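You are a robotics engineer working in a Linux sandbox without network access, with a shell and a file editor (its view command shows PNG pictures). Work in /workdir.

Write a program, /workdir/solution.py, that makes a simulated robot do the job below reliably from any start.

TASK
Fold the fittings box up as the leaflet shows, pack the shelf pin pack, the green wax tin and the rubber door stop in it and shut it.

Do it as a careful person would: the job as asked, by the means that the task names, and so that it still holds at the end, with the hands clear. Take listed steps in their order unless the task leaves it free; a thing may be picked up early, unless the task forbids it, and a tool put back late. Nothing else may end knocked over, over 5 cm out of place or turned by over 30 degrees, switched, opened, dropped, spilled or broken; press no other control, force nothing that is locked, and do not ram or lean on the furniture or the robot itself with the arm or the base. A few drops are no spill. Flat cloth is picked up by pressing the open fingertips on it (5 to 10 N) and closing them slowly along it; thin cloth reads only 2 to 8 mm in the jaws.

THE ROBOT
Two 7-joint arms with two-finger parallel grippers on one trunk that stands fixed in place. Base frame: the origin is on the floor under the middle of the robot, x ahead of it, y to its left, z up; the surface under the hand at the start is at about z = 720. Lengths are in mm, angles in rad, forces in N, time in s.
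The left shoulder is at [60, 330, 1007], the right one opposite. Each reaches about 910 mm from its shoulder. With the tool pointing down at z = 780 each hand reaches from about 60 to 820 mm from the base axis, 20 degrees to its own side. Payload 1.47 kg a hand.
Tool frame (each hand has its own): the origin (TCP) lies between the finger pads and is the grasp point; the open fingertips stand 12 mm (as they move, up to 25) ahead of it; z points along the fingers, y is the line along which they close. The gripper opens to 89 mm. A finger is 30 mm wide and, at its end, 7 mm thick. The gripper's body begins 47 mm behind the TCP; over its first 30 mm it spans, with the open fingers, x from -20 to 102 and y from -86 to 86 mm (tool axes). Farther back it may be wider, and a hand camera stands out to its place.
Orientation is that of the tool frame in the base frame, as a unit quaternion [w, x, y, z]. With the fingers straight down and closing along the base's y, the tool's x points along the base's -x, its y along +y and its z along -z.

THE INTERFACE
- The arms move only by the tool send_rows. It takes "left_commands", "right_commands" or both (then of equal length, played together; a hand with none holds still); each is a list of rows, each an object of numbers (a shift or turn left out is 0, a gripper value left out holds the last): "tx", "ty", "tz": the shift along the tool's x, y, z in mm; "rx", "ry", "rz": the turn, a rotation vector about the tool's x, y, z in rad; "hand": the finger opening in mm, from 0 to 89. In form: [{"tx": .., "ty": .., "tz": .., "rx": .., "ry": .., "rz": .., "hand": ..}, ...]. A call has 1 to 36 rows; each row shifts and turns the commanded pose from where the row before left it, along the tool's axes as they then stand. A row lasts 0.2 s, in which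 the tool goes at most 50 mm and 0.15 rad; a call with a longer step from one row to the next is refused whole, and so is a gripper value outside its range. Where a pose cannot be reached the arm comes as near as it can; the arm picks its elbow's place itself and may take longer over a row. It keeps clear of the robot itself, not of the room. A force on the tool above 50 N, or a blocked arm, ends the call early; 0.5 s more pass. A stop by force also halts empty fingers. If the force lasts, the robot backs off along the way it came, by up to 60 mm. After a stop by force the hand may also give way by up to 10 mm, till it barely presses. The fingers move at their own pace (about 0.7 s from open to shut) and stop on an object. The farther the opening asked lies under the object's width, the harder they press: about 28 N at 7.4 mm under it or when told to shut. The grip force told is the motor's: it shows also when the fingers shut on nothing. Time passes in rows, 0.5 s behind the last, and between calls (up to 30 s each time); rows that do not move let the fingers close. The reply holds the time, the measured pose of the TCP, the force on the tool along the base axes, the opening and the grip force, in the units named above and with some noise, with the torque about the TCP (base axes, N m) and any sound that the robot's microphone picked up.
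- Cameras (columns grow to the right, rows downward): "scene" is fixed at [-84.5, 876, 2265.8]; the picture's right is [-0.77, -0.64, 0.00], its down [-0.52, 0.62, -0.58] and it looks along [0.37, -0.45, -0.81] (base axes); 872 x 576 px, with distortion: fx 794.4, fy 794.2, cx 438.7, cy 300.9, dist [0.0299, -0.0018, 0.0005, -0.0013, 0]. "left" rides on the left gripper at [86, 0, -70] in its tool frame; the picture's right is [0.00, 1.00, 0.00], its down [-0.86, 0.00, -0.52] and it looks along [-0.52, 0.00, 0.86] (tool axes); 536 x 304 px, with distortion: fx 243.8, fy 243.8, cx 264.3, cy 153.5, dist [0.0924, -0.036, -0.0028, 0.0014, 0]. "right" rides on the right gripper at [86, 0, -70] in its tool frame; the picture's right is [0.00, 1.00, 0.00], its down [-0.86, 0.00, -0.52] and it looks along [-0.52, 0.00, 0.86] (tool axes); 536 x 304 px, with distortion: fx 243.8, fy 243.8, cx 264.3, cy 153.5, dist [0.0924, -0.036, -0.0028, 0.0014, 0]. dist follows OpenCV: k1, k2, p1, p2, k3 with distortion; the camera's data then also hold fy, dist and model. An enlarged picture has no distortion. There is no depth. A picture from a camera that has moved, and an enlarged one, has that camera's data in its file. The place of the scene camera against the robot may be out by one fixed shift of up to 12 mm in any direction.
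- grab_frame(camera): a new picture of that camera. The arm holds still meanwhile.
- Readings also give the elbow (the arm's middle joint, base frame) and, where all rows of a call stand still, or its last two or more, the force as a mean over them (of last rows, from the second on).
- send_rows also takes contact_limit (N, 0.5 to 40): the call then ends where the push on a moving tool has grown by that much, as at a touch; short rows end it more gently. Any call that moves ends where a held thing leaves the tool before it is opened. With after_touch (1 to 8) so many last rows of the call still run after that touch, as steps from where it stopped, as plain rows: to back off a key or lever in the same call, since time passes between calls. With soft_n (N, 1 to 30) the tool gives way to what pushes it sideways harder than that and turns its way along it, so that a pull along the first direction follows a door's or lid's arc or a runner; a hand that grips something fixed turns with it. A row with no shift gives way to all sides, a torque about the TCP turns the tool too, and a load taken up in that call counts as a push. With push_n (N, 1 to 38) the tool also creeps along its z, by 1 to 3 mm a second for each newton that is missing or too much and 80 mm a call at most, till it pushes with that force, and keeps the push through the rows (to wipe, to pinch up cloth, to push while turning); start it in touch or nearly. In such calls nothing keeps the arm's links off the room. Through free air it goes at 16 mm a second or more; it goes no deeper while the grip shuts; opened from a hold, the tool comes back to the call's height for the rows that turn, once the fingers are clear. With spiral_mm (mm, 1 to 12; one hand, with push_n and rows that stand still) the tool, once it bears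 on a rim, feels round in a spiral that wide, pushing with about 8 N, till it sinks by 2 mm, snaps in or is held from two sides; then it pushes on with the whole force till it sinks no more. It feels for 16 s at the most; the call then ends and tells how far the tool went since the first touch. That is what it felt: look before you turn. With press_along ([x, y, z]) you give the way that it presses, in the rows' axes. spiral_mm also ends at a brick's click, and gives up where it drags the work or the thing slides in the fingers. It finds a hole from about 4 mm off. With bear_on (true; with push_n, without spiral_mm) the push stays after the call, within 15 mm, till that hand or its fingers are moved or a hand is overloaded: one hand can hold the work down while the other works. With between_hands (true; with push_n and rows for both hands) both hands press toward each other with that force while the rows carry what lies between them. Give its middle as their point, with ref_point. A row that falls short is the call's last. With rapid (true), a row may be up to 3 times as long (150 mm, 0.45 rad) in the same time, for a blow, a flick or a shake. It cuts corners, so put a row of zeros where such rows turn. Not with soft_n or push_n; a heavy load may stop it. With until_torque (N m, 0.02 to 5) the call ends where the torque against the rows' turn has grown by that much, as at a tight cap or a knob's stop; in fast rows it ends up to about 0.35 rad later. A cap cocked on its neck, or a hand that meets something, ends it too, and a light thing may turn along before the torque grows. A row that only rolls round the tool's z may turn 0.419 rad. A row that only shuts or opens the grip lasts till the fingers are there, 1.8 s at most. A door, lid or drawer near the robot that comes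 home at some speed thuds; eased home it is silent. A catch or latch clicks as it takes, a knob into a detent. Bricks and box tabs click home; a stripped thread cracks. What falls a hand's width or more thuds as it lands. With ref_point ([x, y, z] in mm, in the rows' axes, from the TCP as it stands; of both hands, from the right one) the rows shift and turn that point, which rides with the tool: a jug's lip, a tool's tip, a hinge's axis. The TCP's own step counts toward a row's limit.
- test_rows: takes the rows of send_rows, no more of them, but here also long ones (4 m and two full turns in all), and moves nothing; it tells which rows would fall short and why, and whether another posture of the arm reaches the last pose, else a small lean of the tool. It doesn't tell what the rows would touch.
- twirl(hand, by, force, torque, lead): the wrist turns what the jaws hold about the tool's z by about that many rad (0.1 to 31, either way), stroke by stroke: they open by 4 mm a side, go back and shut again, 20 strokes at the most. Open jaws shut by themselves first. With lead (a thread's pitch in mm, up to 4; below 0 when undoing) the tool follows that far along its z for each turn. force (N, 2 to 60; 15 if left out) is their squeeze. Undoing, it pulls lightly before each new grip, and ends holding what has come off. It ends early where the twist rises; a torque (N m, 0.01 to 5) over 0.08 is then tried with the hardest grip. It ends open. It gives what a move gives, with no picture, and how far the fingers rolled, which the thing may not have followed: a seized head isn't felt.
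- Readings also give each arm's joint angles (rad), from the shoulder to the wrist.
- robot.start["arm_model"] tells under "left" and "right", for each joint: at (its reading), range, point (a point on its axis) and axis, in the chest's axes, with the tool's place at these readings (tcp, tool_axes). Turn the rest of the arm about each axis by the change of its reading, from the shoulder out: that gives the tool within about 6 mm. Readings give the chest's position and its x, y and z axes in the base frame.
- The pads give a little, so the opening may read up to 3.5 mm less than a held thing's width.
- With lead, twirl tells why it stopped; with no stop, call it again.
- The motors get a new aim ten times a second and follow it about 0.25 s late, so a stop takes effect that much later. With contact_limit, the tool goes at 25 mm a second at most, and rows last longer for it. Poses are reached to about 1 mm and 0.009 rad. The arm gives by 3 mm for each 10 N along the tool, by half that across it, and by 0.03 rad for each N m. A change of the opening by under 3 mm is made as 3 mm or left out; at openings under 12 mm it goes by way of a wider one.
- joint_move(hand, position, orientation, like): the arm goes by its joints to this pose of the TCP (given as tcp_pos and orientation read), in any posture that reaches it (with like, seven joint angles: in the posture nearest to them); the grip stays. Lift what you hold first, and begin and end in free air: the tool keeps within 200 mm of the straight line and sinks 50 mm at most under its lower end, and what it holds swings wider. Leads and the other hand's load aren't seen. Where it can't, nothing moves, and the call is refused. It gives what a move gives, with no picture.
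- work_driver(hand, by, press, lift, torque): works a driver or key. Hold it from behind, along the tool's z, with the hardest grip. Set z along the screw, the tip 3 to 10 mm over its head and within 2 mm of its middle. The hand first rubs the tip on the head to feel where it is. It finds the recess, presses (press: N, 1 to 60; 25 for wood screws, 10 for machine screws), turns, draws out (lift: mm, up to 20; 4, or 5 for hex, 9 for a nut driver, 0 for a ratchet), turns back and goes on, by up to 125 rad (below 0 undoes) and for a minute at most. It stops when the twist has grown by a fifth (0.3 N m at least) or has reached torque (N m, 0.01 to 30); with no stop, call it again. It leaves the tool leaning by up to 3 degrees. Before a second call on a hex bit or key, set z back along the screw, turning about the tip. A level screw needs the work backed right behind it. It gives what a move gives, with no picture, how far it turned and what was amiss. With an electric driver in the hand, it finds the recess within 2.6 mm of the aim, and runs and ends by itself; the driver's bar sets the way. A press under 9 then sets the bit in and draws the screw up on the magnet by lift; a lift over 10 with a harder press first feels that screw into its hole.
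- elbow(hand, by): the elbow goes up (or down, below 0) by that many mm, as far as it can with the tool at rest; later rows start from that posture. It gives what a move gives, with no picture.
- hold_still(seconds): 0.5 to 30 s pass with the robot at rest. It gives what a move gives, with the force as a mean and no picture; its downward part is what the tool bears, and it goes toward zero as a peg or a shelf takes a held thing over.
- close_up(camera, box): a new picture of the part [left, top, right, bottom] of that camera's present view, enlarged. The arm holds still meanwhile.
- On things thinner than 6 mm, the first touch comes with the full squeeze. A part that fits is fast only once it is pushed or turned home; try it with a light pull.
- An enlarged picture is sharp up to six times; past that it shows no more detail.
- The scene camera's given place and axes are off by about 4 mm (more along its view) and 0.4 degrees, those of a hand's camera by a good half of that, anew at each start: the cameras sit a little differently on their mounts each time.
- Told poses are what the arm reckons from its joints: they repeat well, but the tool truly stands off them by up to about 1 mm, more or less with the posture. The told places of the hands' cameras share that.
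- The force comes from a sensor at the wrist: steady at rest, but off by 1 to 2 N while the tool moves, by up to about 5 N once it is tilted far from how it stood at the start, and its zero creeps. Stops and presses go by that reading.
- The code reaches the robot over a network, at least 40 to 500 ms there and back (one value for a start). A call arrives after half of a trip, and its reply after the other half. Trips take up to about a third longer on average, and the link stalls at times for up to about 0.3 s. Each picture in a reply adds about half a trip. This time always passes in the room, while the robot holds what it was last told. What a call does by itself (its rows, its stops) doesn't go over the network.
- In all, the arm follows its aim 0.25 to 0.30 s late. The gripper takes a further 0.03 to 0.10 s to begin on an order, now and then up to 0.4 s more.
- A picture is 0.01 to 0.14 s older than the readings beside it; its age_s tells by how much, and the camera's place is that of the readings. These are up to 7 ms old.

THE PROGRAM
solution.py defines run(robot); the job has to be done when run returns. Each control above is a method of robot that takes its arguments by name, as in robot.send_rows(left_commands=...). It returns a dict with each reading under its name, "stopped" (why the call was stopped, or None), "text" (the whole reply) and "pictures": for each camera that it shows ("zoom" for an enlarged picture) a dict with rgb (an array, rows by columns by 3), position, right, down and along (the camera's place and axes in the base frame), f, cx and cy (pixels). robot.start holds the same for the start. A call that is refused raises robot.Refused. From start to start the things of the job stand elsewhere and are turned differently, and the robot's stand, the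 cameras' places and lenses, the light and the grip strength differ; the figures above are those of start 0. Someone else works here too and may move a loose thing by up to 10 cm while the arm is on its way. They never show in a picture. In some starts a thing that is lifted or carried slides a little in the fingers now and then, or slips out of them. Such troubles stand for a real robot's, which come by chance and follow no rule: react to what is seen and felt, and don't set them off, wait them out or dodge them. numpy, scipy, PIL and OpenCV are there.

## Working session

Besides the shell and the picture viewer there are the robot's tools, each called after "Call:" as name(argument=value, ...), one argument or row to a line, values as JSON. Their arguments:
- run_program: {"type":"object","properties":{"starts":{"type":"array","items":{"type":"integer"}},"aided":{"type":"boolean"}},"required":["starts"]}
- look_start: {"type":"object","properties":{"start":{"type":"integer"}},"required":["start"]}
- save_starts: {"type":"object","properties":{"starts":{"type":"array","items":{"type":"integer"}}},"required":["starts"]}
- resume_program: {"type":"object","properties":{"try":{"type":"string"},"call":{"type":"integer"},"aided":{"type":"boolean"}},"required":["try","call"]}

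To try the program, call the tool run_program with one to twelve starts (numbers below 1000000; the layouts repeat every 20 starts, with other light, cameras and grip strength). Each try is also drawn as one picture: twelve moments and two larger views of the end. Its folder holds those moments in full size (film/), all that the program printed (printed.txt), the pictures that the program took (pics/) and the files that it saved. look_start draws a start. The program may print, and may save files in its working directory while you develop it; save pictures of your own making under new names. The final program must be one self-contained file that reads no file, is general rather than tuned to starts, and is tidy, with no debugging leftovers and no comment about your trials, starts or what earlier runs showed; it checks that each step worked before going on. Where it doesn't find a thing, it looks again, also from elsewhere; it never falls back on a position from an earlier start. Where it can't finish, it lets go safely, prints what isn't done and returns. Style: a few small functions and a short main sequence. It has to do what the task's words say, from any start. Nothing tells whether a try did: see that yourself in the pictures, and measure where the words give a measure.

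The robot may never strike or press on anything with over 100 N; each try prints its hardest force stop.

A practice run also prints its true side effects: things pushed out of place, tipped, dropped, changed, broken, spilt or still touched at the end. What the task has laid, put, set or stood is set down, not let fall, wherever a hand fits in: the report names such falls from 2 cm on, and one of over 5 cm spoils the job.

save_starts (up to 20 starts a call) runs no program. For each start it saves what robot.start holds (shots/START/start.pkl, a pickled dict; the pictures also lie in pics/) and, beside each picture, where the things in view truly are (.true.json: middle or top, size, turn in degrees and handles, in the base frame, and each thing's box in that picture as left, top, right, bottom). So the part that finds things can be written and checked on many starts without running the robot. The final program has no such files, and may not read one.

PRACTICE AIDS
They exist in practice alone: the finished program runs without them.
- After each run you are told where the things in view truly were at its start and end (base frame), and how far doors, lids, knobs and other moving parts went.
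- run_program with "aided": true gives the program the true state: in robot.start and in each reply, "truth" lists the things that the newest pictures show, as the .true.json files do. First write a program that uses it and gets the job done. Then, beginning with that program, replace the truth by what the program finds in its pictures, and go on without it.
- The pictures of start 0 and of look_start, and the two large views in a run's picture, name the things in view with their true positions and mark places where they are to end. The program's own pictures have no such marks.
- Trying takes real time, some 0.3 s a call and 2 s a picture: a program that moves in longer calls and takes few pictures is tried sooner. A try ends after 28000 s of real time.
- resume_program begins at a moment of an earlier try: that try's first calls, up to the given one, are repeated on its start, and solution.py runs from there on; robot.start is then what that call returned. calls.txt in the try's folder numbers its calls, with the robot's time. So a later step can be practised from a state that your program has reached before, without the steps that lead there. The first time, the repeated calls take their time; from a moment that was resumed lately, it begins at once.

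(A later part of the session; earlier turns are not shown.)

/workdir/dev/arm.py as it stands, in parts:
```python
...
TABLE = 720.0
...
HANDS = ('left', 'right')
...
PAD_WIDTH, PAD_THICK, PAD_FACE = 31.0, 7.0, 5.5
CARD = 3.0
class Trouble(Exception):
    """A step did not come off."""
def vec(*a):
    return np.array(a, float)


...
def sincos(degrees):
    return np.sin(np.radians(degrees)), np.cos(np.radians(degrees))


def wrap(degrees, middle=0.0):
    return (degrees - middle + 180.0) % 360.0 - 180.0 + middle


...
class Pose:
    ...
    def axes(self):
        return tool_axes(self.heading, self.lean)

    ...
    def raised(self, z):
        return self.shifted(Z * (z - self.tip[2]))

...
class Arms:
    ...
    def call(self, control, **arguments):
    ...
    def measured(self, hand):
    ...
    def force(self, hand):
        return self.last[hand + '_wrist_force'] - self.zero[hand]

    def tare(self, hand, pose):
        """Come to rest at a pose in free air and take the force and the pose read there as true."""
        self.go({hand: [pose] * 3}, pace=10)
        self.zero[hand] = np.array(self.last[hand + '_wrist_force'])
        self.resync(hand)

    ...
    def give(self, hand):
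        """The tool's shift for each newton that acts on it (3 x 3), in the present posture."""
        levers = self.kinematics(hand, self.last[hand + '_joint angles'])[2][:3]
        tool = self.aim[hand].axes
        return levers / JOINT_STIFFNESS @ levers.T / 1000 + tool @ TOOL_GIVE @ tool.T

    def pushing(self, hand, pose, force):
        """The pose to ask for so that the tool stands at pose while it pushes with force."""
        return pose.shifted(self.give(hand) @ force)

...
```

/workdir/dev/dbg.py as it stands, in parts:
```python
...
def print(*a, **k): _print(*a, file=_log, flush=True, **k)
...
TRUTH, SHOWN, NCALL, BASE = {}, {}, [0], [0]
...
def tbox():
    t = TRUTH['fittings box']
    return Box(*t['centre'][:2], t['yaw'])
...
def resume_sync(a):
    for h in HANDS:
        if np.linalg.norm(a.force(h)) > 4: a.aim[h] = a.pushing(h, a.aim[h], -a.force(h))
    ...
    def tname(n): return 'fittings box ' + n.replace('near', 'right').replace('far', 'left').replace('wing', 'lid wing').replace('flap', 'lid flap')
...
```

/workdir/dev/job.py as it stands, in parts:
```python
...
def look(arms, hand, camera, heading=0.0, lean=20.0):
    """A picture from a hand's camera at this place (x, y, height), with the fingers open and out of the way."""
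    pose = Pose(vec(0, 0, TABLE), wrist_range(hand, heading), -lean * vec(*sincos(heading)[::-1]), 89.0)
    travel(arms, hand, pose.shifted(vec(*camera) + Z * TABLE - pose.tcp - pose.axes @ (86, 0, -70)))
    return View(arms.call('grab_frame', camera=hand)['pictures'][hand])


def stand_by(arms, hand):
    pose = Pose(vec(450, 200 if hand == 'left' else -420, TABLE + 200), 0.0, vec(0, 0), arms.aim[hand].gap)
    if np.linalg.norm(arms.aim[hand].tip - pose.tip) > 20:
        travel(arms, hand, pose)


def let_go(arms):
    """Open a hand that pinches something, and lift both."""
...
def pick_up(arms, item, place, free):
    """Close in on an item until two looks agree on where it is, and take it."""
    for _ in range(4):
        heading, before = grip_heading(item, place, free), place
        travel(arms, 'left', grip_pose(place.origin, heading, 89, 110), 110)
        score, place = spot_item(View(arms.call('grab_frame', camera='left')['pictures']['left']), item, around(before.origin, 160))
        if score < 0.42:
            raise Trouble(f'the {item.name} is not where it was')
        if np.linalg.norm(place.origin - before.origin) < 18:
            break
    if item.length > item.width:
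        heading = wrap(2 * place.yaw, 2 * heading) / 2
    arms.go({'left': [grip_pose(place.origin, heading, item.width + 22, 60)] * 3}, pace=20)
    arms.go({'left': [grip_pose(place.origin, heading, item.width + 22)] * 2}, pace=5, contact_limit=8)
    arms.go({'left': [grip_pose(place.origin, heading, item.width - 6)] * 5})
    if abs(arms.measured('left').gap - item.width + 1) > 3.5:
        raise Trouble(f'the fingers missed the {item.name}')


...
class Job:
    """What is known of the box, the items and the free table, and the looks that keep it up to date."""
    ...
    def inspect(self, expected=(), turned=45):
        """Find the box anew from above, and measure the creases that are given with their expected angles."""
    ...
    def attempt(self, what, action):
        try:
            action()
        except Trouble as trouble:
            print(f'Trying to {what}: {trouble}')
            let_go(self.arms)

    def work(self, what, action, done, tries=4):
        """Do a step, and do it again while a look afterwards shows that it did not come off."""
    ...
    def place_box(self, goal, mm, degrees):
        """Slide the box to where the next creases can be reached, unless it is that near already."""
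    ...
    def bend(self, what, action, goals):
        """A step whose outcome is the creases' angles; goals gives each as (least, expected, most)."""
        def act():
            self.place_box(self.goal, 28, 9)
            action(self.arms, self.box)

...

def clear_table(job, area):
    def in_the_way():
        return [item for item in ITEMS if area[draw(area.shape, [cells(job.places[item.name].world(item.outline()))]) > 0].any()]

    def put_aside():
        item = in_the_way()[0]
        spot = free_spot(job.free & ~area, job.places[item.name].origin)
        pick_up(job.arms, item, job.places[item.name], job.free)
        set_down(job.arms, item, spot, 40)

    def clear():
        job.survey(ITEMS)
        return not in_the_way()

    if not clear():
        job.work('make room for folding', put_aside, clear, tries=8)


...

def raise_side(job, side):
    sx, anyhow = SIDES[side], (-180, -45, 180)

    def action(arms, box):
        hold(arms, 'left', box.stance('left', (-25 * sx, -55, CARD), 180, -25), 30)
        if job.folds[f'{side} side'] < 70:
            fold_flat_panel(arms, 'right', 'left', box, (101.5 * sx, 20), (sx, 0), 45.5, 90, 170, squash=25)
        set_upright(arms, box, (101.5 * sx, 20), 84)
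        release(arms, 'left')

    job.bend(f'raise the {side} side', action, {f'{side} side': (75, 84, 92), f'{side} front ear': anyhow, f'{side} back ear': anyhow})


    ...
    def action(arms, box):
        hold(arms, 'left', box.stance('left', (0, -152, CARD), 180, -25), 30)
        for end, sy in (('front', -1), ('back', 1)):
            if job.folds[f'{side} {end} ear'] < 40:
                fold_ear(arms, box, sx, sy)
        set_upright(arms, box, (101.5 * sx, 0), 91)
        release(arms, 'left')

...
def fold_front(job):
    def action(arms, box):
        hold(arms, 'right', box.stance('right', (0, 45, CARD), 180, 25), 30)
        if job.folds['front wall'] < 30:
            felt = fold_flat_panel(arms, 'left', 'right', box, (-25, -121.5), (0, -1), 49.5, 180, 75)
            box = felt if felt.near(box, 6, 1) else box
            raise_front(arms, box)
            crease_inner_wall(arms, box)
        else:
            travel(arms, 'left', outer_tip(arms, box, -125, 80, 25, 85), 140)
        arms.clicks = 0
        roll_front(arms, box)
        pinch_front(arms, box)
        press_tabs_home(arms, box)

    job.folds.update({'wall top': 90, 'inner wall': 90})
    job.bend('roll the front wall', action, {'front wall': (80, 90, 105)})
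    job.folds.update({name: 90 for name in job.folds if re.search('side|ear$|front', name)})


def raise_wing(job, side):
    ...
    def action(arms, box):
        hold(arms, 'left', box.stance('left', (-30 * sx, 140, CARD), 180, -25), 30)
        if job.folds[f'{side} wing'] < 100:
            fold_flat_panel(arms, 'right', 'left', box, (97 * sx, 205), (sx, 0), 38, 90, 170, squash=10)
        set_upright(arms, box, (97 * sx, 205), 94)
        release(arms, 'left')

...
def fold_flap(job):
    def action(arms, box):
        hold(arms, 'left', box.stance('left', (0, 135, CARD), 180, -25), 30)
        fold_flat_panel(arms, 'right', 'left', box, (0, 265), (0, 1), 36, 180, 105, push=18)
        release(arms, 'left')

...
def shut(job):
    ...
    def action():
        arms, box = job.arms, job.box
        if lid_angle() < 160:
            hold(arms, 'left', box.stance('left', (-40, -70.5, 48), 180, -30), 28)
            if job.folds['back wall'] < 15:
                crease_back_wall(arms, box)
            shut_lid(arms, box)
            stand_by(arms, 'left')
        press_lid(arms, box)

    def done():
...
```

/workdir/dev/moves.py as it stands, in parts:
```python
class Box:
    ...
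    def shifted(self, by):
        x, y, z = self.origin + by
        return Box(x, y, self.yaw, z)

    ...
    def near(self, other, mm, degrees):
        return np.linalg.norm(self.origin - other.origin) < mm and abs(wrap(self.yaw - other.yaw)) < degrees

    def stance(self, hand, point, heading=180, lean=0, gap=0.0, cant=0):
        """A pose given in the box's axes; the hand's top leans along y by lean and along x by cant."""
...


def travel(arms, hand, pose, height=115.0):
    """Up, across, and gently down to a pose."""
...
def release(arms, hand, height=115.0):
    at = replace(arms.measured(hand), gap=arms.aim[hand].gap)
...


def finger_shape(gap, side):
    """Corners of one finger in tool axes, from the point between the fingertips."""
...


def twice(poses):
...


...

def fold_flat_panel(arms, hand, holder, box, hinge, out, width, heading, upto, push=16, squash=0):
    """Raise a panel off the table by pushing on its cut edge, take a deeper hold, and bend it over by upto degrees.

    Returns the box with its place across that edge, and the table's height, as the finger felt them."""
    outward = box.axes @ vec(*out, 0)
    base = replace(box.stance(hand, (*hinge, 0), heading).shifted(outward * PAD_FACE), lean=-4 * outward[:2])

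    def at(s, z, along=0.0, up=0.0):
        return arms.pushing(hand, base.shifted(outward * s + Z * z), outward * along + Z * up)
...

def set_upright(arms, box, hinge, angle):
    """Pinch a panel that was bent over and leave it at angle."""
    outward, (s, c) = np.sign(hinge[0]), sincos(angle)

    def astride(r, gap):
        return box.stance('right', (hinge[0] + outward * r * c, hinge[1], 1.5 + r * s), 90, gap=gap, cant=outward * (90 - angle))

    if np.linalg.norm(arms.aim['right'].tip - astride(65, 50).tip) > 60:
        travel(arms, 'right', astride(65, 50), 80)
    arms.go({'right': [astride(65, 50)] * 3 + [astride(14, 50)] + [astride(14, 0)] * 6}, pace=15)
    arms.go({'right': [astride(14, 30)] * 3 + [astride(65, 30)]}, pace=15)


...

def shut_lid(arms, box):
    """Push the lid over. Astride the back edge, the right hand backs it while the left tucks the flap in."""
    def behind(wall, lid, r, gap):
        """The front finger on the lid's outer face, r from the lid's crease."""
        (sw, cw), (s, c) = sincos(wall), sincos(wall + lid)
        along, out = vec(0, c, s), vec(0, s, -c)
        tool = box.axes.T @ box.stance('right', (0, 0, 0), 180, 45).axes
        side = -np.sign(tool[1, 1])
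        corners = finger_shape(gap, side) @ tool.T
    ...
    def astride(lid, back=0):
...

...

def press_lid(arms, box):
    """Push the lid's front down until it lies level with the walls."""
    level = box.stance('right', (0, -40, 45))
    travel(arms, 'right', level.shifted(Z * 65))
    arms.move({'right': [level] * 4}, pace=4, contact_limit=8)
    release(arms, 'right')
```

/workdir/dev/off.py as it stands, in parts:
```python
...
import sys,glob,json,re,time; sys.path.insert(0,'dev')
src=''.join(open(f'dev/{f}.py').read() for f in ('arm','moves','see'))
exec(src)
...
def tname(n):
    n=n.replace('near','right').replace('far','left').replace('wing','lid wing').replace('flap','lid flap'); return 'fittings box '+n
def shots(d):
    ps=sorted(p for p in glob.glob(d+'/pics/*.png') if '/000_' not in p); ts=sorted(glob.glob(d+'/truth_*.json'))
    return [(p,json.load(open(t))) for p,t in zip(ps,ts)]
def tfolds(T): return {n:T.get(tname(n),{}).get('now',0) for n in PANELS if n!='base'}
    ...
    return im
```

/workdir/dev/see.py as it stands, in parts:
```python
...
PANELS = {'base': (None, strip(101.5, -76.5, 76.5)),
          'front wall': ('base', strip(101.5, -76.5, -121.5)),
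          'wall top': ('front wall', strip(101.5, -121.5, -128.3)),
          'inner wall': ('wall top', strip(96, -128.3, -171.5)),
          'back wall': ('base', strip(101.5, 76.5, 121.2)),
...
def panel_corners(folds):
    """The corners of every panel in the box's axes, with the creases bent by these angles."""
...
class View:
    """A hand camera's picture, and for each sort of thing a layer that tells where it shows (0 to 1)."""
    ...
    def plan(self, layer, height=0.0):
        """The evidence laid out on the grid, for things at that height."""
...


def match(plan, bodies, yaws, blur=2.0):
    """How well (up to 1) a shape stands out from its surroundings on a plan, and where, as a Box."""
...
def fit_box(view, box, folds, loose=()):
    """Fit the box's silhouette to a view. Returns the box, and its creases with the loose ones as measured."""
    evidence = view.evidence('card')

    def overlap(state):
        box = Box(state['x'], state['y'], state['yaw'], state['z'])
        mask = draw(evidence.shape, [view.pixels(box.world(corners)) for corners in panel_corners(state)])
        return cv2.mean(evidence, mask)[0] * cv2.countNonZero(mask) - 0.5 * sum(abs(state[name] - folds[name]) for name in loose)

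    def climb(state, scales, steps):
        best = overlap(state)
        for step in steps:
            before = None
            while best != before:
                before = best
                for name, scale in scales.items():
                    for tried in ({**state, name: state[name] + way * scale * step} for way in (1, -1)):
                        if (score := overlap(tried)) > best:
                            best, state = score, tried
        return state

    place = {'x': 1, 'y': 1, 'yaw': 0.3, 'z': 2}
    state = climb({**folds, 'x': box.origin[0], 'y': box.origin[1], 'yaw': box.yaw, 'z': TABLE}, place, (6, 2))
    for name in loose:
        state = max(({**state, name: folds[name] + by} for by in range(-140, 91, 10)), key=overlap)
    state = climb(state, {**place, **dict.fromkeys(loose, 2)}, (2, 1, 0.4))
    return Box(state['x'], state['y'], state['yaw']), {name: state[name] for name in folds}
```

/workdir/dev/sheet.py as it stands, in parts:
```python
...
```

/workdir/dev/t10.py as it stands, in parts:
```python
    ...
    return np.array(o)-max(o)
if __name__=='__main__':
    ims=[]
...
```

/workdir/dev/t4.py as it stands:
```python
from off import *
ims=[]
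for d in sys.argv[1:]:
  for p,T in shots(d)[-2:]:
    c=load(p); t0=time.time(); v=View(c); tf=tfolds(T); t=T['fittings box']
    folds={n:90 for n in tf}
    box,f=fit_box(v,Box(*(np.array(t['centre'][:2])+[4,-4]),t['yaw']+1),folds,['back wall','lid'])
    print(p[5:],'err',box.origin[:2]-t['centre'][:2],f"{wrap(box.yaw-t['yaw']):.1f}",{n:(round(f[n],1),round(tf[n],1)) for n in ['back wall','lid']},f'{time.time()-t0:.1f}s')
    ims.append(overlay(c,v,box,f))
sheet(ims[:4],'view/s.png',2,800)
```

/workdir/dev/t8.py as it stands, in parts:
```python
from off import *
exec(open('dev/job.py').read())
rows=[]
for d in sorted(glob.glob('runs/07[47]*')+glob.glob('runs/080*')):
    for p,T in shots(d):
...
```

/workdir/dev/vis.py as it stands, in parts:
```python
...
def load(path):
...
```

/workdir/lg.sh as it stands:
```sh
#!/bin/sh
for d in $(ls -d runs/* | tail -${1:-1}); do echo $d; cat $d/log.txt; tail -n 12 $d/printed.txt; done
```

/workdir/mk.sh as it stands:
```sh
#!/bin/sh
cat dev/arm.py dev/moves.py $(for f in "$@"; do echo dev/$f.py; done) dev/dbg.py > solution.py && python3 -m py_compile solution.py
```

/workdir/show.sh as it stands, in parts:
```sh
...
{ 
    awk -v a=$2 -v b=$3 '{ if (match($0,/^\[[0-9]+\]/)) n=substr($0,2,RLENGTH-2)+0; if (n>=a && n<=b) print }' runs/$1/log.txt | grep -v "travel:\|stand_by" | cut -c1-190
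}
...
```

View /workdir/view/s.png

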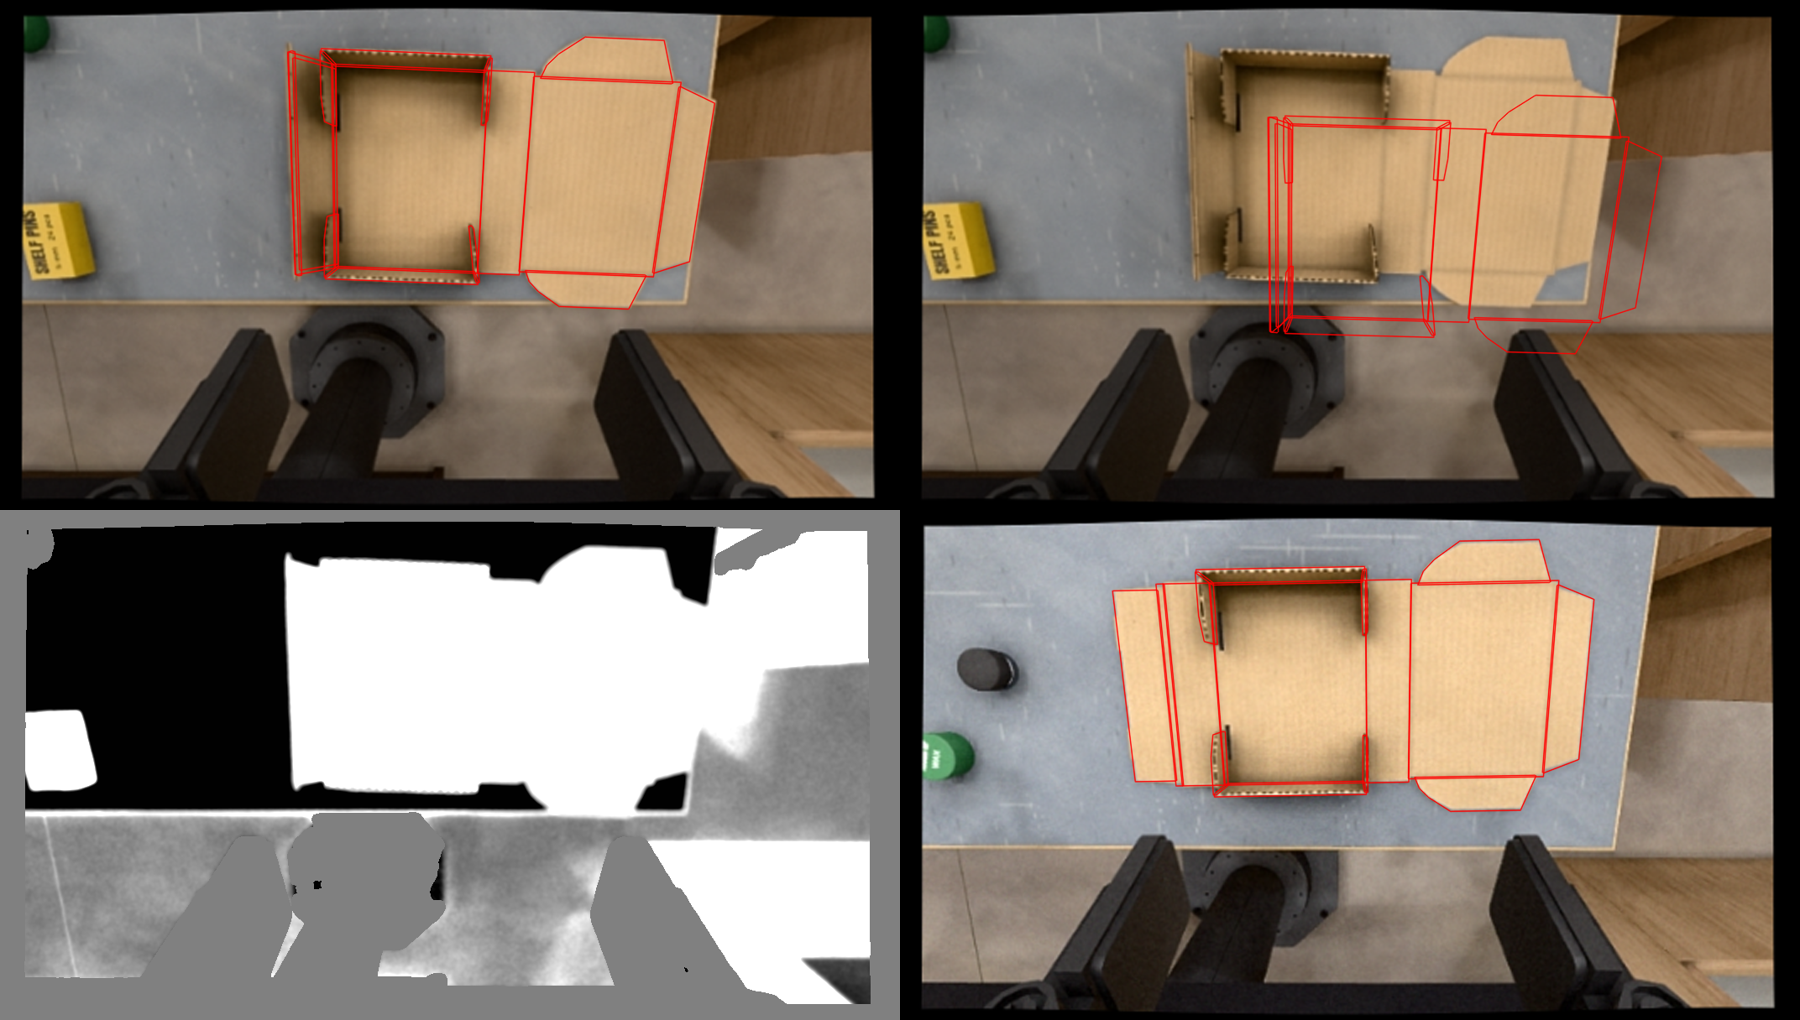

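```bash
cd /workdir; cp dev/see.py dev/see_082.py; python3 - <<'E'
def sub(f,a,b):
    s=open(f).read(); assert s.count(a)==1,(f,a,s.count(a)); open(f,'w').write(s.replace(a,b))
S='dev/see.py'
sub(S,"""        return cv2.mean(evidence, mask)[0] * cv2.countNonZero(mask) - 0.5 * sum(abs(state[name] - folds[name]) for name in loose)
""","""        unlikely = 5 * (state['z'] - TABLE) ** 2 + sum(abs(state[name] - folds[name]) for name in loose)
        return cv2.mean(evidence, mask)[0] * cv2.countNonZero(mask) - unlikely
""")
sub(S,"""    state = climb({**folds, 'x': box.origin[0], 'y': box.origin[1], 'yaw': box.yaw, 'z': TABLE}, place, (6, 2))
    for name in loose:
        state = max(({**state, name: folds[name] + by} for by in range(-140, 91, 10)), key=overlap)
    state = climb(state, {**place, **dict.fromkeys(loose, 2)}, (2, 1, 0.4))
""","""    state = climb({**folds, 'x': box.origin[0], 'y': box.origin[1], 'yaw': box.yaw, 'z': TABLE}, place, (6, 2))
    for _ in range(2):
        for name in loose:
            state = max([state] + [{**state, name: folds[name] + by} for by in range(-140, 91, 10)], key=overlap)
        state = climb(state, {**place, **dict.fromkeys(loose, 2)}, (2, 1, 0.4))
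""")
E
cat > dev/t11.py <<'E'
from off import *
from multiprocessing import Pool
cv2.setNumThreads(1)
old={}; exec(''.join(open(f'dev/{f}.py').read() for f in ('arm','moves','see_082')),old)
def cases(d):
    ps=sorted(p for p in glob.glob(d+'/pics/*.png') if '/000_' not in p); ts=sorted(glob.glob(d+'/truth_*.json'))
    pic={int(t[-8:-5]):(p,t) for p,t in zip(ps,ts)}; n=None; out=[]
    for l in open(d+'/log.txt'):
        if 'grab_frame' in l: n=int(l[1:l.index(']')]); head=l
        m=re.findall(r'(\w+):(-?\d+)/(-?\d+)',l)
        if l.startswith('   fit') and m and 'back_wall' not in l: out.append((*pic[n],[k.replace('_',' ') for k,_,_ in m],'raise_side' in head))
    return out
def one(a):
    p,t,loose,rs=a; T=json.load(open(t)); v=View(load(p)); tf=tfolds(T); tb=T['fittings box']
    f0=dict(tf)
    for n in loose: f0[n]={'side':84 if rs else 90,'ear':-45 if rs else 90,'wall':90,'wing':93,'flap':60}[n.split()[-1]]
    if 'front wall' in loose: f0.update({'wall top':90,'inner wall':90})
    s,b=match(v.plan('card',CARD),panel_corners(f0),round(tb['yaw'])+2+np.arange(-15,16,5))
    r=[]
    for fit in (old['fit_box'],fit_box):
        box,f=fit(v,b,f0,loose); r.append((box.origin[:2]-tb['centre'][:2],wrap(box.yaw-tb['yaw']),{n:f[n]-tf[n] for n in loose}))
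    return p,loose,r
if __name__=='__main__':
    cs=sum((cases(d) for d in sorted(glob.glob('runs/07[47]*')+glob.glob('runs/08[02]*')+sys.argv[1:])),[])
    R=Pool(4).map(one,cs)
    for k in (0,1):
        E={}
        for p,loose,r in R:
            for n,e in r[k][2].items(): E.setdefault(n.split()[-1],[]).append(e)
        print(['old','new'][k],{n:np.percentile(e,[0,5,50,95,100]).round().tolist() for n,e in E.items()})
    for p,loose,r in R:
        if np.abs(r[0][0]-r[1][0]).max()>1.5 or max(abs(e) for k in (0,1) for e in r[k][2].values())>14:
            print(p[5:],*[f"| {q[0]} {q[1]:.1f} {[round(e) for e in q[2].values()]}" for q in r],loose[0])
E
nproc; time python3 dev/t11.py
```

```text
2
old {'side': [-32.0, -3.0, -0.0, 1.0, 10.0], 'ear': [-15.0, -3.0, 0.0, 8.0, 21.0], 'wall': [-78.0, -2.0, 1.0, 14.0, 14.0], 'wing': [-4.0, -1.0, 0.0, 1.0, 2.0], 'flap': [-6.0, -5.0, -0.0, 5.0, 7.0]}
new {'side': [-32.0, -3.0, -0.0, 1.0, 13.0], 'ear': [-12.0, -2.0, 0.0, 3.0, 18.0], 'wall': [-6.0, -1.0, 1.0, 14.0, 14.0], 'wing': [-5.0, -2.0, 0.0, 1.0, 2.0], 'flap': [-5.0, -4.0, -0.0, 4.0, 7.0]}
074_start15/pics/106_right.png | [ 4.4 -1.4] 0.2 [-31, 15, -3] | [ 4.4 -1.4] 0.2 [-32, 13, -4] near side
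074_start15/pics/146_right.png | [ 5.  -1.6] 0.4 [-32, 19, -3] | [ 5.  -1.6] 0.5 [-31, 18, -4] near side
074_start15/pics/184_right.png | [ 4.4 -1.4] -0.4 [-31, 21, -4] | [ 4.4 -1.4] -0.4 [-32, 17, -4] near side
074_start15/pics/221_right.png | [ 5. -1.] -0.2 [-29, 16, -3] | [ 5. -1.] -0.2 [-29, 16, -3] near side
077_start5/pics/445_right.png | [-1.4 -0. ] 0.5 [-78] | [-1.  -0.4] 0.4 [3] front wall
082_start23/pics/285_right.png | [0.  8.2] -0.4 [12] | [0. 6.] -0.3 [13] front wall
082_start24/pics/181_right.png | [-2.4  3. ] 0.3 [-2, -2, -15] | [-2.4  3. ] 0.3 [-2, -2, -12] near side
real	0m51.483s
user	1m39.531s
sys	0m1.768s
```

```bash
cd /workdir; cp dev/job.py dev/job_082.py; cp dev/moves.py dev/moves_082.py; python3 - <<'E'
import re
def sub(f,a,b):
    s=open(f).read(); assert s.count(a)==1,(f,a,s.count(a)); open(f,'w').write(s.replace(a,b))
def block(f,start,end,new):
    s=open(f).read(); i=s.index(start); j=s.index(end,i) if end else len(s); open(f,'w').write(s[:i]+new+s[j:])
M,J='dev/moves.py','dev/job.py'
block(M,'def fold_flat_panel','def set_upright','''class FlatPanel:
    """A panel that lies on the table. One shut hand raises it by its cut edge, while the other holds the blank down."""

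    def __init__(self, arms, hand, box, hinge, out, width, push=16):
        self.arms, self.hand, self.holder = arms, hand, HANDS[1 - HANDS.index(hand)]
        self.width, self.push, self.slack, self.out = width, push, 0.0, box.axes @ vec(*out, 0)
        self.seen = self.base = box.stance(hand, (*hinge, 0), 90 if out[0] else 180).shifted(self.out * PAD_FACE)
        self.held = arms.aim[self.holder]

    def at(self, s, z, along=0.0, up=0.0):
        """The finger's face s from the crease and z over the table, pushing outward and upward with these forces."""
        return self.arms.pushing(self.hand, self.base.shifted(self.out * s + Z * z), self.out * along + Z * up)

    def turning(self, angle, hold=0):
        """The finger with the panel at this angle: on its edge, hold above the fingertip, and later on its face."""
        (s, c), on_edge = sincos(angle), np.clip((85 - angle) / 40, 0, 1)
        push, lift = self.push * on_edge, 200 / self.width * min(1, angle / 15)
        radius, drop = (self.width, np.interp(angle, [42, 67], [hold, 9])) if angle < 90 else (self.width - 9, 0)
        radius -= self.slack * on_edge
        return self.at(self.slack + radius * c + 1.5 * s, 1.5 + radius * s - 1.5 * c - drop, -push * c - lift * s, -push * s + lift * c)

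    def go(self, way, pace, braced=False):
        held = self.arms.pushing(self.holder, self.held, self.out * self.push / 2 * braced)
        self.arms.go({self.hand: way, self.holder: [held]}, pace=pace)

    def catch(self):
        """Feel for the table and then for the edge, and bear against it. Returns how far off they lay, or None."""
        arms, hand, width = self.arms, self.hand, self.width
        self.base = replace(self.base, lean=-4 * self.out[:2])
        travel(arms, hand, self.at(width + 7, 20))
        arms.tare(hand, self.at(width + 7, 4))
        self.go([self.at(width + 7, -1)] * 2, 0.7)
        self.base = start = self.base.raised(arms.measured(hand).tip[2])
        self.go([self.at(width + 7, 0, -1.5, -3.5), self.at(width, 0, -4, -3.5)], 1.2)
        for _ in range(4):
            self.go([self.at(width, 0, -self.push, -2.5)] * 3, 2, braced=True)
            lacking = self.push - self.out @ arms.force(hand)
            if lacking < 1.5:
                break
            self.base = self.base.shifted(-self.out * (self.out @ arms.give(hand) @ self.out) * lacking)
        if lacking > 5:
            self.base = start
            return None
        felt = arms.measured(hand).tip - self.out * width
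        self.slack = self.out @ (felt - self.base.tip)
        return self.out * (self.out @ (felt - self.seen.tip)) + Z * (start.tip[2] - 0.4 - self.seen.tip[2])

    def lift(self):
        self.go([self.turning(angle) for angle in (5, 10, 15, 20, 28, 35, 42, 42)], 3, braced=True)

    def tilt(self):
        """Bend a panel that has been caught so far that it stays off the table."""
        self.lift()
        self.base = replace(self.base, lean=vec(0, 0))
        self.go([self.turning(angle) for angle in (55, 67, 75, 75)], 4)
        self.go([self.at(self.width * 0.7 + self.slack, self.width * 0.6), self.at(self.width + 12, 15)], 8)

    def bend_over(self, upto, squash=0):
        """Lift the edge, take a deeper hold, and bend the panel well past upright, since it springs halfway back."""
        if self.catch() is not None:
            self.lift()
        self.base, edge = replace(self.base, lean=vec(0, 0)), self.width + self.slack
        self.go([self.at(edge + 4, self.width / 2), self.at(edge + 4, 1.5), self.at(edge - 4, 1.5)], 4)
        self.go([self.turning(angle, 6) for angle in (16, 20, 28, 35, 45, 45)], 3, braced=True)
        self.go([self.turning(angle, 6) for angle in (*range(55, upto - 3, 12), upto, upto)], 4)
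        if squash:
            for _ in range(3):
                lacking = squash - self.arms.force(self.hand)[2]
                if lacking > 2.5:
                    self.go([self.arms.pushing(self.hand, self.arms.aim[self.hand], -Z * lacking)] * 3, 3)
            self.arms.call('hold_still', seconds=4)
        away = [self.at(25 + self.slack, self.width - 5), self.at(28 + self.slack, self.width + 20)]
        self.go([self.turning(angle) for angle in range(upto, 84, -10)] + away, 6)


''')
block(M,'def shut_lid','def press_lid','''def astride(box, lid, back=0):
    """The right hand across the back edge: one finger behind the back wall, one on the lid at this turn from upright."""
    s, c = sincos(lid)
    front, rear = vec(76.5 - 76 * s + 1.5 * c, 46.2 + 76 * c + 1.5 * s), vec(78.5 + back, 37)
    span = rear - front
    return box.stance('right', (0, *(front + rear) / 2), 180, np.degrees(np.arctan2(-span[1], span[0])), np.hypot(*span))


def swing_lid(arms, box):
    """Push the lid up and over while the left hand holds the tray, until the right hand is astride the back edge."""
    def behind(wall, lid, r, gap):
        """The front finger on the lid's outer face, r from the lid's crease."""
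        (sw, cw), (s, c) = sincos(wall), sincos(wall + lid)
        along, out = vec(0, c, s), vec(0, s, -c)
        tool = box.axes.T @ box.stance('right', (0, 0, 0), 180, 45).axes
        side = -np.sign(tool[1, 1])
        corners = finger_shape(gap, side) @ tool.T
        crease = vec(0, 76.5 + 44.7 * cw, 1.5 + 44.7 * sw)
        point = crease + along * (r - tool[:, 1] @ along * side * gap / 2) + out * (1.5 - (corners @ out).min())
        return box.stance('right', point, 180, 45, gap)

    travel(arms, 'right', behind(22, 0, 150, 0).shifted(Z * 110), 200)
    arms.go({'right': [behind(22, 0, 150, 0)]}, pace=25)
    arms.tare('right', behind(22, 0, 120, 0))
    arms.go({'right': [behind(wall, 0, 120, 0) for wall in (35, 50, 70, 90)]}, pace=10)
    arms.go({'right': [behind(90, 15, 100, 40)] + [behind(90, 30, 76, 85)] * 2}, pace=6)
    release(arms, 'left', 60)
    arms.go({'left': [box.stance('left', (0, -130, 80), 180, -45)] * 2}, pace=10)
    arms.go({'right': [behind(90, 38, 76, 85), behind(90, 46, 76, 85)] + [astride(box, lid) for lid in (55, 60, 68, 68)]}, pace=4)


def tuck_flap(arms, box, start):
    """The left hand bends the flap in and guides it past the front wall, while the right one brings the lid down from start."""
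    def tucking(lid, flap, r, off=0, push=0):
        """The fingertip on the flap, r from its crease but clear of the front wall; flap is its turn from upright."""
        (s, c), (sf, cf) = sincos(lid), sincos(flap)
        point = vec(80 - 143.8 * s, 46.2 + 143.8 * c) + min(r, 143.8 * c - 7) * vec(-sf, cf) + vec(cf, sf) * (1.5 + off + 3.9 * abs(cf + sf))
        return arms.pushing('left', box.stance('left', (0, *point), 180, -45), box.axes @ Y * push)

    bending, lowering = ((122, 28, 8), (137, 27, 0, 2), (152, 25, 0, 3), (167, 23, 0, 4), (185, 21, 0, 5)), range(start, 85, 2)
    arms.go({'left': [tucking(start, 122, 28, 30)] * 2}, pace=10)
    arms.go({'left': [tucking(start, *step) for step in bending]}, pace=3)
    arms.go({'right': twice(astride(box, lid) for lid in lowering), 'left': twice(tucking(lid, 185, 21, 0, 5) for lid in lowering)}, pace=10)
    arms.go({'left': [tucking(84, 180, 8, 35).shifted(Z * 4)]}, pace=5)
    arms.go({'right': [astride(box, 88)] * 3}, pace=2)
    arms.go({'right': [astride(box, 88, 6)] * 3 + [astride(box, 88, 6).shifted(Z * 80)]}, pace=8)


''')
sub(M,"""    def astride(r, gap):
        return box.stance('right', (hinge[0] + outward * r * c, hinge[1], 1.5 + r * s), 90, gap=gap, cant=outward * (90 - angle))

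    if np.linalg.norm(arms.aim['right'].tip - astride(65, 50).tip) > 60:
        travel(arms, 'right', astride(65, 50), 80)
    arms.go({'right': [astride(65, 50)] * 3 + [astride(14, 50)] + [astride(14, 0)] * 6}, pace=15)
    arms.go({'right': [astride(14, 30)] * 3 + [astride(65, 30)]}, pace=15)
""","""    def across(r, gap):
        return box.stance('right', (hinge[0] + outward * r * c, hinge[1], 1.5 + r * s), 90, gap=gap, cant=outward * (90 - angle))

    if np.linalg.norm(arms.aim['right'].tip - across(65, 50).tip) > 60:
        travel(arms, 'right', across(65, 50), 80)
    arms.go({'right': [across(65, 50)] * 3 + [across(14, 50)] + [across(14, 0)] * 6}, pace=15)
    arms.go({'right': [across(14, 30)] * 3 + [across(65, 30)]}, pace=15)
""")
sub(J,"fold_flat_panel(arms, 'right', 'left', box, (101.5 * sx, 20), (sx, 0), 45.5, 90, 170, squash=25)","FlatPanel(arms, 'right', box, (101.5 * sx, 20), (sx, 0), 45.5).bend_over(170, squash=25)")
sub(J,"fold_flat_panel(arms, 'right', 'left', box, (97 * sx, 205), (sx, 0), 38, 90, 170, squash=10)","FlatPanel(arms, 'right', box, (97 * sx, 205), (sx, 0), 38).bend_over(170, squash=10)")
sub(J,"fold_flat_panel(arms, 'right', 'left', box, (0, 265), (0, 1), 36, 180, 105, push=18)","FlatPanel(arms, 'right', box, (0, 265), (0, 1), 36, push=18).bend_over(105)")
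sub(J,"""            felt = fold_flat_panel(arms, 'left', 'right', box, (-25, -121.5), (0, -1), 49.5, 180, 75)
            box = felt if felt.near(box, 6, 1) else box
""","""            panel = FlatPanel(arms, 'left', box, (0, -121.5), (0, -1), 49.5)
            error = panel.catch()
            if error is None:
                raise Trouble("the finger missed the inner wall's edge")
            panel.tilt()
            box = box.shifted(error * (np.linalg.norm(error) < 8))
""")
sub(J,"""    job.folds.update({'wall top': 90, 'inner wall': 90})
    job.bend('roll the front wall', action, {'front wall': (80, 90, 105)})
    job.folds.update({name: 90 for name in job.folds if re.search('side|ear$|front', name)})
""","""    hidden = (-180, 90, 180)
    job.bend('roll the front wall', action, {'front wall': (80, 90, 105), 'wall top': hidden, 'inner wall': hidden})
    job.folds.update({name: 90 for name in job.folds if re.search('side|ear$|front|top|inner', name)})
""")
sub(J,"""        try:
            action()
        except Trouble as trouble:
            print(f'Trying to {what}: {trouble}')
            let_go(self.arms)
""","""        \"\"\"Tells whether the action ran to its end.\"\"\"
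        try:
            action()
        except Trouble as trouble:
            print(f'Trying to {what}: {trouble}')
            let_go(self.arms)
            return False
        return True
""")
block(J,"        def act():\n","\n\ndef clear_table","""        for _ in range(4):
            self.place_box(self.goal, 28, 9)
            completed = self.attempt(what, lambda: action(self.arms, self.box))
            self.inspect({name: goal[1] for name, goal in goals.items()})
            reached = all(least <= self.folds[name] <= most for name, (least, _, most) in goals.items())
            if completed and reached:
                break
        if not reached:
            raise Trouble(f'could not {what}')
""")
sub(J,"""            shut_lid(arms, box)
            stand_by(arms, 'left')
        press_lid(arms, box)
""","""            swing_lid(arms, box)
            tuck_flap(arms, box, 68)
        else:
            travel(arms, 'left', box.stance('left', (0, -130, 80), 180, -45))
            travel(arms, 'right', astride(box, 72, 4))
            tuck_flap(arms, box, 76)
        stand_by(arms, 'left')
        press_lid(arms, box)
""")
E
cat > dev/e.py <<'E'

def resumed(robot, call, **folds):
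    job = Job(robot); BASE[0] = call
    resume_sync(job.arms)
    job.box = job.goal = tbox()
    job.folds.update({n: TRUTH.get(tname(n), {}).get('now', 0) for n in job.folds})
    return job

def run(robot):
    job = resumed(robot, 462)
    shut(job)
E
./mk.sh see job e
```

```text
(no output)
```

Call:
resume_program(
  try="082_start24",
  call=462,
  aided=true,
)

```text
start 24: the program crashed; ended at 1372 s after 124 calls; force stops 0; side effects: none; picture: runs/083_start24/film.png
truly, at the start (base frame, mm): fittings box middle [555.0, -185.0, 722.0], turned 179.0 degrees; shelf pin pack middle [597.0, 177.0, 733.0], turned 134.0 degrees; fittings box inside top [555.0, -187.0, 723.0], turned 179.0 degrees; green wax tin middle [422.0, 172.0, 732.0], turned -60.0 degrees; rubber door stop middle [457.0, 62.0, 735.0], turned 137.0 degrees; watch cushion middle [433.0, 320.0, 737.0], turned -90.0 degrees; watch cushion middle [513.0, 320.0, 737.0], turned -90.0 degrees; watch cushion middle [593.0, 320.0, 737.0], turned -90.0 degrees; fittings box right side middle [431.0, -183.0, 722.0], turned to -0.0 degrees (shut 90.0, open 0.0); fittings box right back ear middle [430.0, -282.0, 722.0], turned to 0.0 degrees (shut 90.0, open 0.0); short divider middle [565.0, 390.0, 753.0], turned 0.0 degrees; fittings box inner wall middle [558.0, -35.0, 722.0], turned to 0.0 degrees (shut 90.0, open 0.0); fittings box right front ear middle [433.0, -81.0, 722.0], turned to -0.0 degrees (shut 90.0, open 0.0); short divider middle [565.0, 420.0, 753.0], turned 0.0 degrees; ring pad middle [673.0, 320.0, 735.0], turned -90.0 degrees; fittings box back wall middle [554.0, -284.0, 722.0], turned to -0.1 degrees (shut 90.0, open 0.0)
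truly, at the end (base frame, mm): fittings box middle [543.0, -18.0, 721.0], turned -180.0 degrees; shelf pin pack middle [583.0, -12.0, 736.0], turned 91.0 degrees; fittings box inside top [543.0, -19.0, 723.0], turned -180.0 degrees; green wax tin middle [500.0, 11.0, 735.0], turned -125.0 degrees; rubber door stop middle [501.0, -45.0, 738.0], turned 115.0 degrees; watch cushion middle [433.0, 320.0, 737.0], turned -90.0 degrees; fittings box wall top middle [543.0, 56.0, 766.0], turned to 93.4 degrees (shut 90.0, open 0.0); watch cushion middle [513.0, 320.0, 737.0], turned -90.0 degrees; fittings box right front ear middle [471.0, 56.0, 744.0], turned to 89.6 degrees (shut 90.0, open 0.0); fittings box front wall middle [543.0, 59.0, 744.0], turned to 89.4 degrees (shut 90.0, open 0.0); fittings box inner wall middle [543.0, 52.0, 744.0], turned to 85.7 degrees (shut 90.0, open 0.0); watch cushion middle [593.0, 320.0, 737.0], turned -90.0 degrees; short divider middle [565.0, 390.0, 753.0], turned 0.0 degrees; fittings box right side middle [442.0, -18.0, 744.0], turned to 90.6 degrees (shut 90.0, open 0.0); fittings box left front ear middle [616.0, 56.0, 744.0], turned to 89.6 degrees (shut 90.0, open 0.0); fittings box right lid wing middle [446.0, -23.0, 747.0], turned to 89.3 degrees (shut 90.0, open 0.0)
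truly, parts that move: fittings box right side turns from 90 (shut) to 0 (open) degrees: -0 at the start, -0 to 161.3 on the way, 90.6 at the end; fittings box right back ear turns from 90 (shut) to 0 (open) degrees: 0 at the start, -78.9 to 169.7 on the way, 89.4 at the end; fittings box inner wall turns from 90 (shut) to 0 (open) degrees: 0 at the start, 0 to 101.5 on the way, 85.7 at the end; fittings box right front ear turns from 90 (shut) to 0 (open) degrees: -0 at the start, -78.9 to 170.3 on the way, 89.6 at the end; fittings box back wall turns from 90 (shut) to 0 (open) degrees: -0.1 at the start, -0.2 to 90.6 on the way, 87.3 at the end; fittings box right lid wing turns from 90 (shut) to 0 (open) degrees: 0 at the start, 0 to 172 on the way, 89.3 at the end; fittings box lid turns from 90 (shut) to 0 (open) degrees: 0.1 at the start, -0.1 to 94.5 on the way, 94.5 at the end; fittings box lid flap turns from 90 (shut) to 0 (open) degrees: -0 at the start, -0 to 107.6 on the way, 85 at the end
Traceback (most recent call last):
  File "solution.py", line 1159, in run
    shut(job)
    ~~~~^^^^^
  File "solution.py", line 1125, in shut
    job.work('shut the lid', action, done)
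    ~~~~~~~~^^^^^^^^^^^^^^^^^^^^^^^^^^^^^^
  File "solution.py", line 954, in work
    raise Trouble(f'could not {what}')
<run_path>.Trouble: could not shut the lid
```

```bash
cd /workdir; ./lg.sh | grep -v "travel:\|stand_by" | cut -c1-190 | head -60; python3 dev/t4.py runs/083_start24
```

```text
runs/083_start24
[469] tuck_flap:596<action:1112 L(0,-101,94.2) F(-1,-1,0)   
[470] tuck_flap:597<action:1112 L(1,-67,60.2) F(-2,-5,2)  lid_flap=90 box=(544,-23,721,180,0) pack=(583,-18,736,91,0) tin=(500,5,735,235,0) stop=(501,-50,738,115,0) 
[471] tuck_flap:598<action:1112 L(2,-69,52.3) F(-2,-4,-1) R(-0,41,48.8) F(1,4,3) w80.4  back_wall=87 lid=85 lid_flap=91 box=(544,-20,721,180,0) pack=(584,-15,736,91,0) tin=(501,9,735,235,0) 
[472] tuck_flap:599<action:1112 L(2,-103,58.3) F(-2,-1,1) R(-0,41,48.7) F(-0,1,3) w80.0  box=(544,-18,721,180,0) pack=(583,-13,736,91,0) tin=(500,11,735,235,0) stop=(502,-45,738,115,0) 
[473] tuck_flap:600<action:1112 R(-0,41,45.5) F(-1,0,3) w79.2  lid=90 lid_flap=89 
[474] tuck_flap:601<action:1112 R(-0,45,124.4) F(-0,-0,0) w85.6   
[481] press_lid:608<action:1114 R(-0,-40,46.2) F(0,1,1)  lid=94 lid_flap=86 
[482] release:293<press_lid:609 R(1,-40,116.1) F(0,0,0)   
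[483] done:1117<shut:1125   
[486] look:784<done:1118 grab_frame  
   fit 0.69 err [ -3. -36.] -0.8 back_wall:180/87 lid:90/94 flap:90/86
[491] look:784<done:1120 grab_frame  
   fit 0.69 err [0. 6.] 0.4 back_wall:89/87 lid:84/94
[500] tuck_flap:596<action:1112 L(2,-65,94.0) F(-2,-1,0)   
[501] tuck_flap:597<action:1112 L(4,-25,59.3) F(-1,-1,0)   
[502] tuck_flap:598<action:1112 L(3,-30,53.2) F(-2,-1,0) R(3,76,47.4) F(-0,-0,-0) w80.8   
[503] tuck_flap:599<action:1112 L(2,-68,57.6) F(-1,-1,0)   
[504] tuck_flap:600<action:1112 R(4,75,44.4) F(-0,-0,-0) w78.0   
[505] tuck_flap:601<action:1112 R(4,79,123.7) F(-0,-0,0) w84.8   
[512] press_lid:608<action:1114 R(3,-5,45.7) F(0,0,2)   
[513] release:293<press_lid:609 R(3,-5,116.3) F(0,1,-0)   
[514] done:1117<shut:1125   
[517] look:784<done:1118 grab_frame  
   fit 0.70 err [ -1.6 -35. ] -0.5 back_wall:179/87 lid:90/94 flap:90/85
[522] look:784<done:1120 grab_frame  
   fit 0.70 err [0.  9.2] 0.7 back_wall:82/87 lid:90/94
[531] tuck_flap:596<action:1112 L(1,-66,94.6) F(-2,-1,0)   
[532] tuck_flap:597<action:1112 L(2,-27,60.4) F(-2,-1,0)   
[533] tuck_flap:598<action:1112 L(3,-31,53.0) F(-2,-1,0) R(2,76,47.8) F(0,-0,0) w80.8   
[534] tuck_flap:599<action:1112 L(2,-69,58.1) F(-2,-1,0)   
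[535] tuck_flap:600<action:1112 R(2,76,43.7) F(0,0,0) w78.0   
[536] tuck_flap:601<action:1112 R(3,79,124.4) F(0,0,0) w84.8   
[543] press_lid:608<action:1114 R(1,-5,45.6) F(0,0,1)  lid_flap=85 
[544] release:293<press_lid:609 R(1,-5,115.7) F(0,1,0)   
[545] done:1117<shut:1125   
[548] look:784<done:1118 grab_frame  
   fit 0.69 err [ -4. -32.] -2.1 back_wall:179/87 lid:90/94 flap:90/85
[553] look:784<done:1120 grab_frame  
   fit 0.69 err [-1.   5.8] 0.7 back_wall:79/87 lid:94/94
[562] tuck_flap:596<action:1112 L(1,-68,93.9) F(-2,-1,0)   
[563] tuck_flap:597<action:1112 L(4,-29,59.8) F(-2,-1,0)   
[564] tuck_flap:598<action:1112 L(3,-33,52.8) F(-2,-1,0) R(5,72,46.6) F(0,-0,0) w80.8   
[565] tuck_flap:599<action:1112 L(2,-72,58.1) F(-2,-1,0)   
[566] tuck_flap:600<action:1112 R(5,71,43.8) F(0,-0,0) w78.0   
[567] tuck_flap:601<action:1112 R(5,75,123.6) F(-0,-0,-0) w84.8   
[574] press_lid:608<action:1114 R(3,-8,45.4) F(-0,1,0)  lid=94 
[575] release:293<press_lid:609 R(3,-8,115.4) F(0,1,0)   
[576] done:1117<shut:1125   
[579] look:784<done:1118 grab_frame  
   fit 0.70 err [ -2.4 -34. ] -0.2 back_wall:180/87 lid:90/94 flap:90/85
[584] look:784<done:1120 grab_frame  
   fit 0.70 err [-0.2  9. ] 0.1 back_wall:87/87 lid:86/94
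  File "<frozen runpy>", line 88, in _run_code
  File "solution.py", line 1159, in run
    shut(job)
    ~~~~^^^^^
  File "solution.py", line 1125, in shut
083_start24/pics/616_right.png err [-0.6  0. ] 0.4 {'back wall': (87.2, 87.3), 'lid': (90, 94.5)} 0.4s
083_start24/pics/643_right.png err [-3.   2.4] 0.4 {'back wall': (84.4, 87.3), 'lid': (90, 94.5)} 0.4s
```

View /workdir/view/s.png

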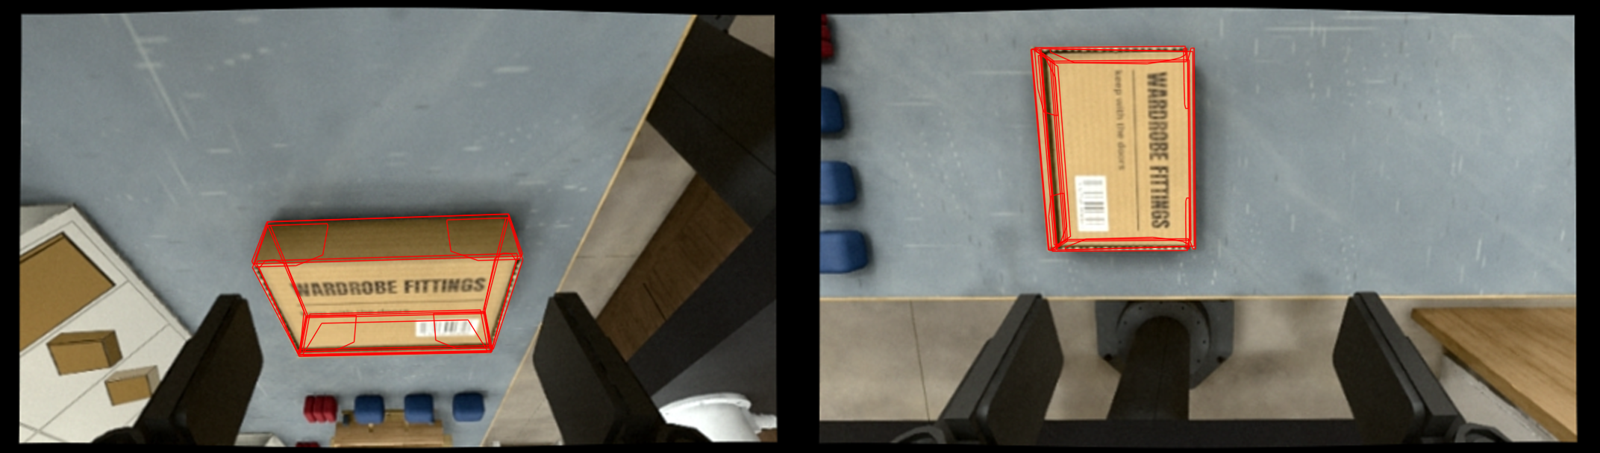

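```bash
cd /workdir; python3 - <<'E'
def sub(f,a,b):
    s=open(f).read(); assert s.count(a)==1,(f,a,s.count(a)); open(f,'w').write(s.replace(a,b))
sub('dev/see.py',"[{**state, name: folds[name] + by} for by in range(-140, 91, 10)], key=overlap)","[{**state, name: angle} for angle in range(-80 * name.endswith(' ear'), 131, 10)], key=overlap)")
E
cat > dev/e.py <<'E'

def resumed(robot, call, up):
    job = Job(robot); BASE[0] = call
    resume_sync(job.arms)
    job.box = job.goal = tbox()
    job.folds.update({n: 90 for n in job.folds if re.search(up, n)})
    return job

def run(robot):
    job = resumed(robot, 413, 'side|ear$|front|top|inner|wing'); job.folds['flap'] = 54
    job.box = job.box.shifted(vec(0, 3, 0))
    shut(job)
E
./mk.sh see job e
```

```text
(no output)
```

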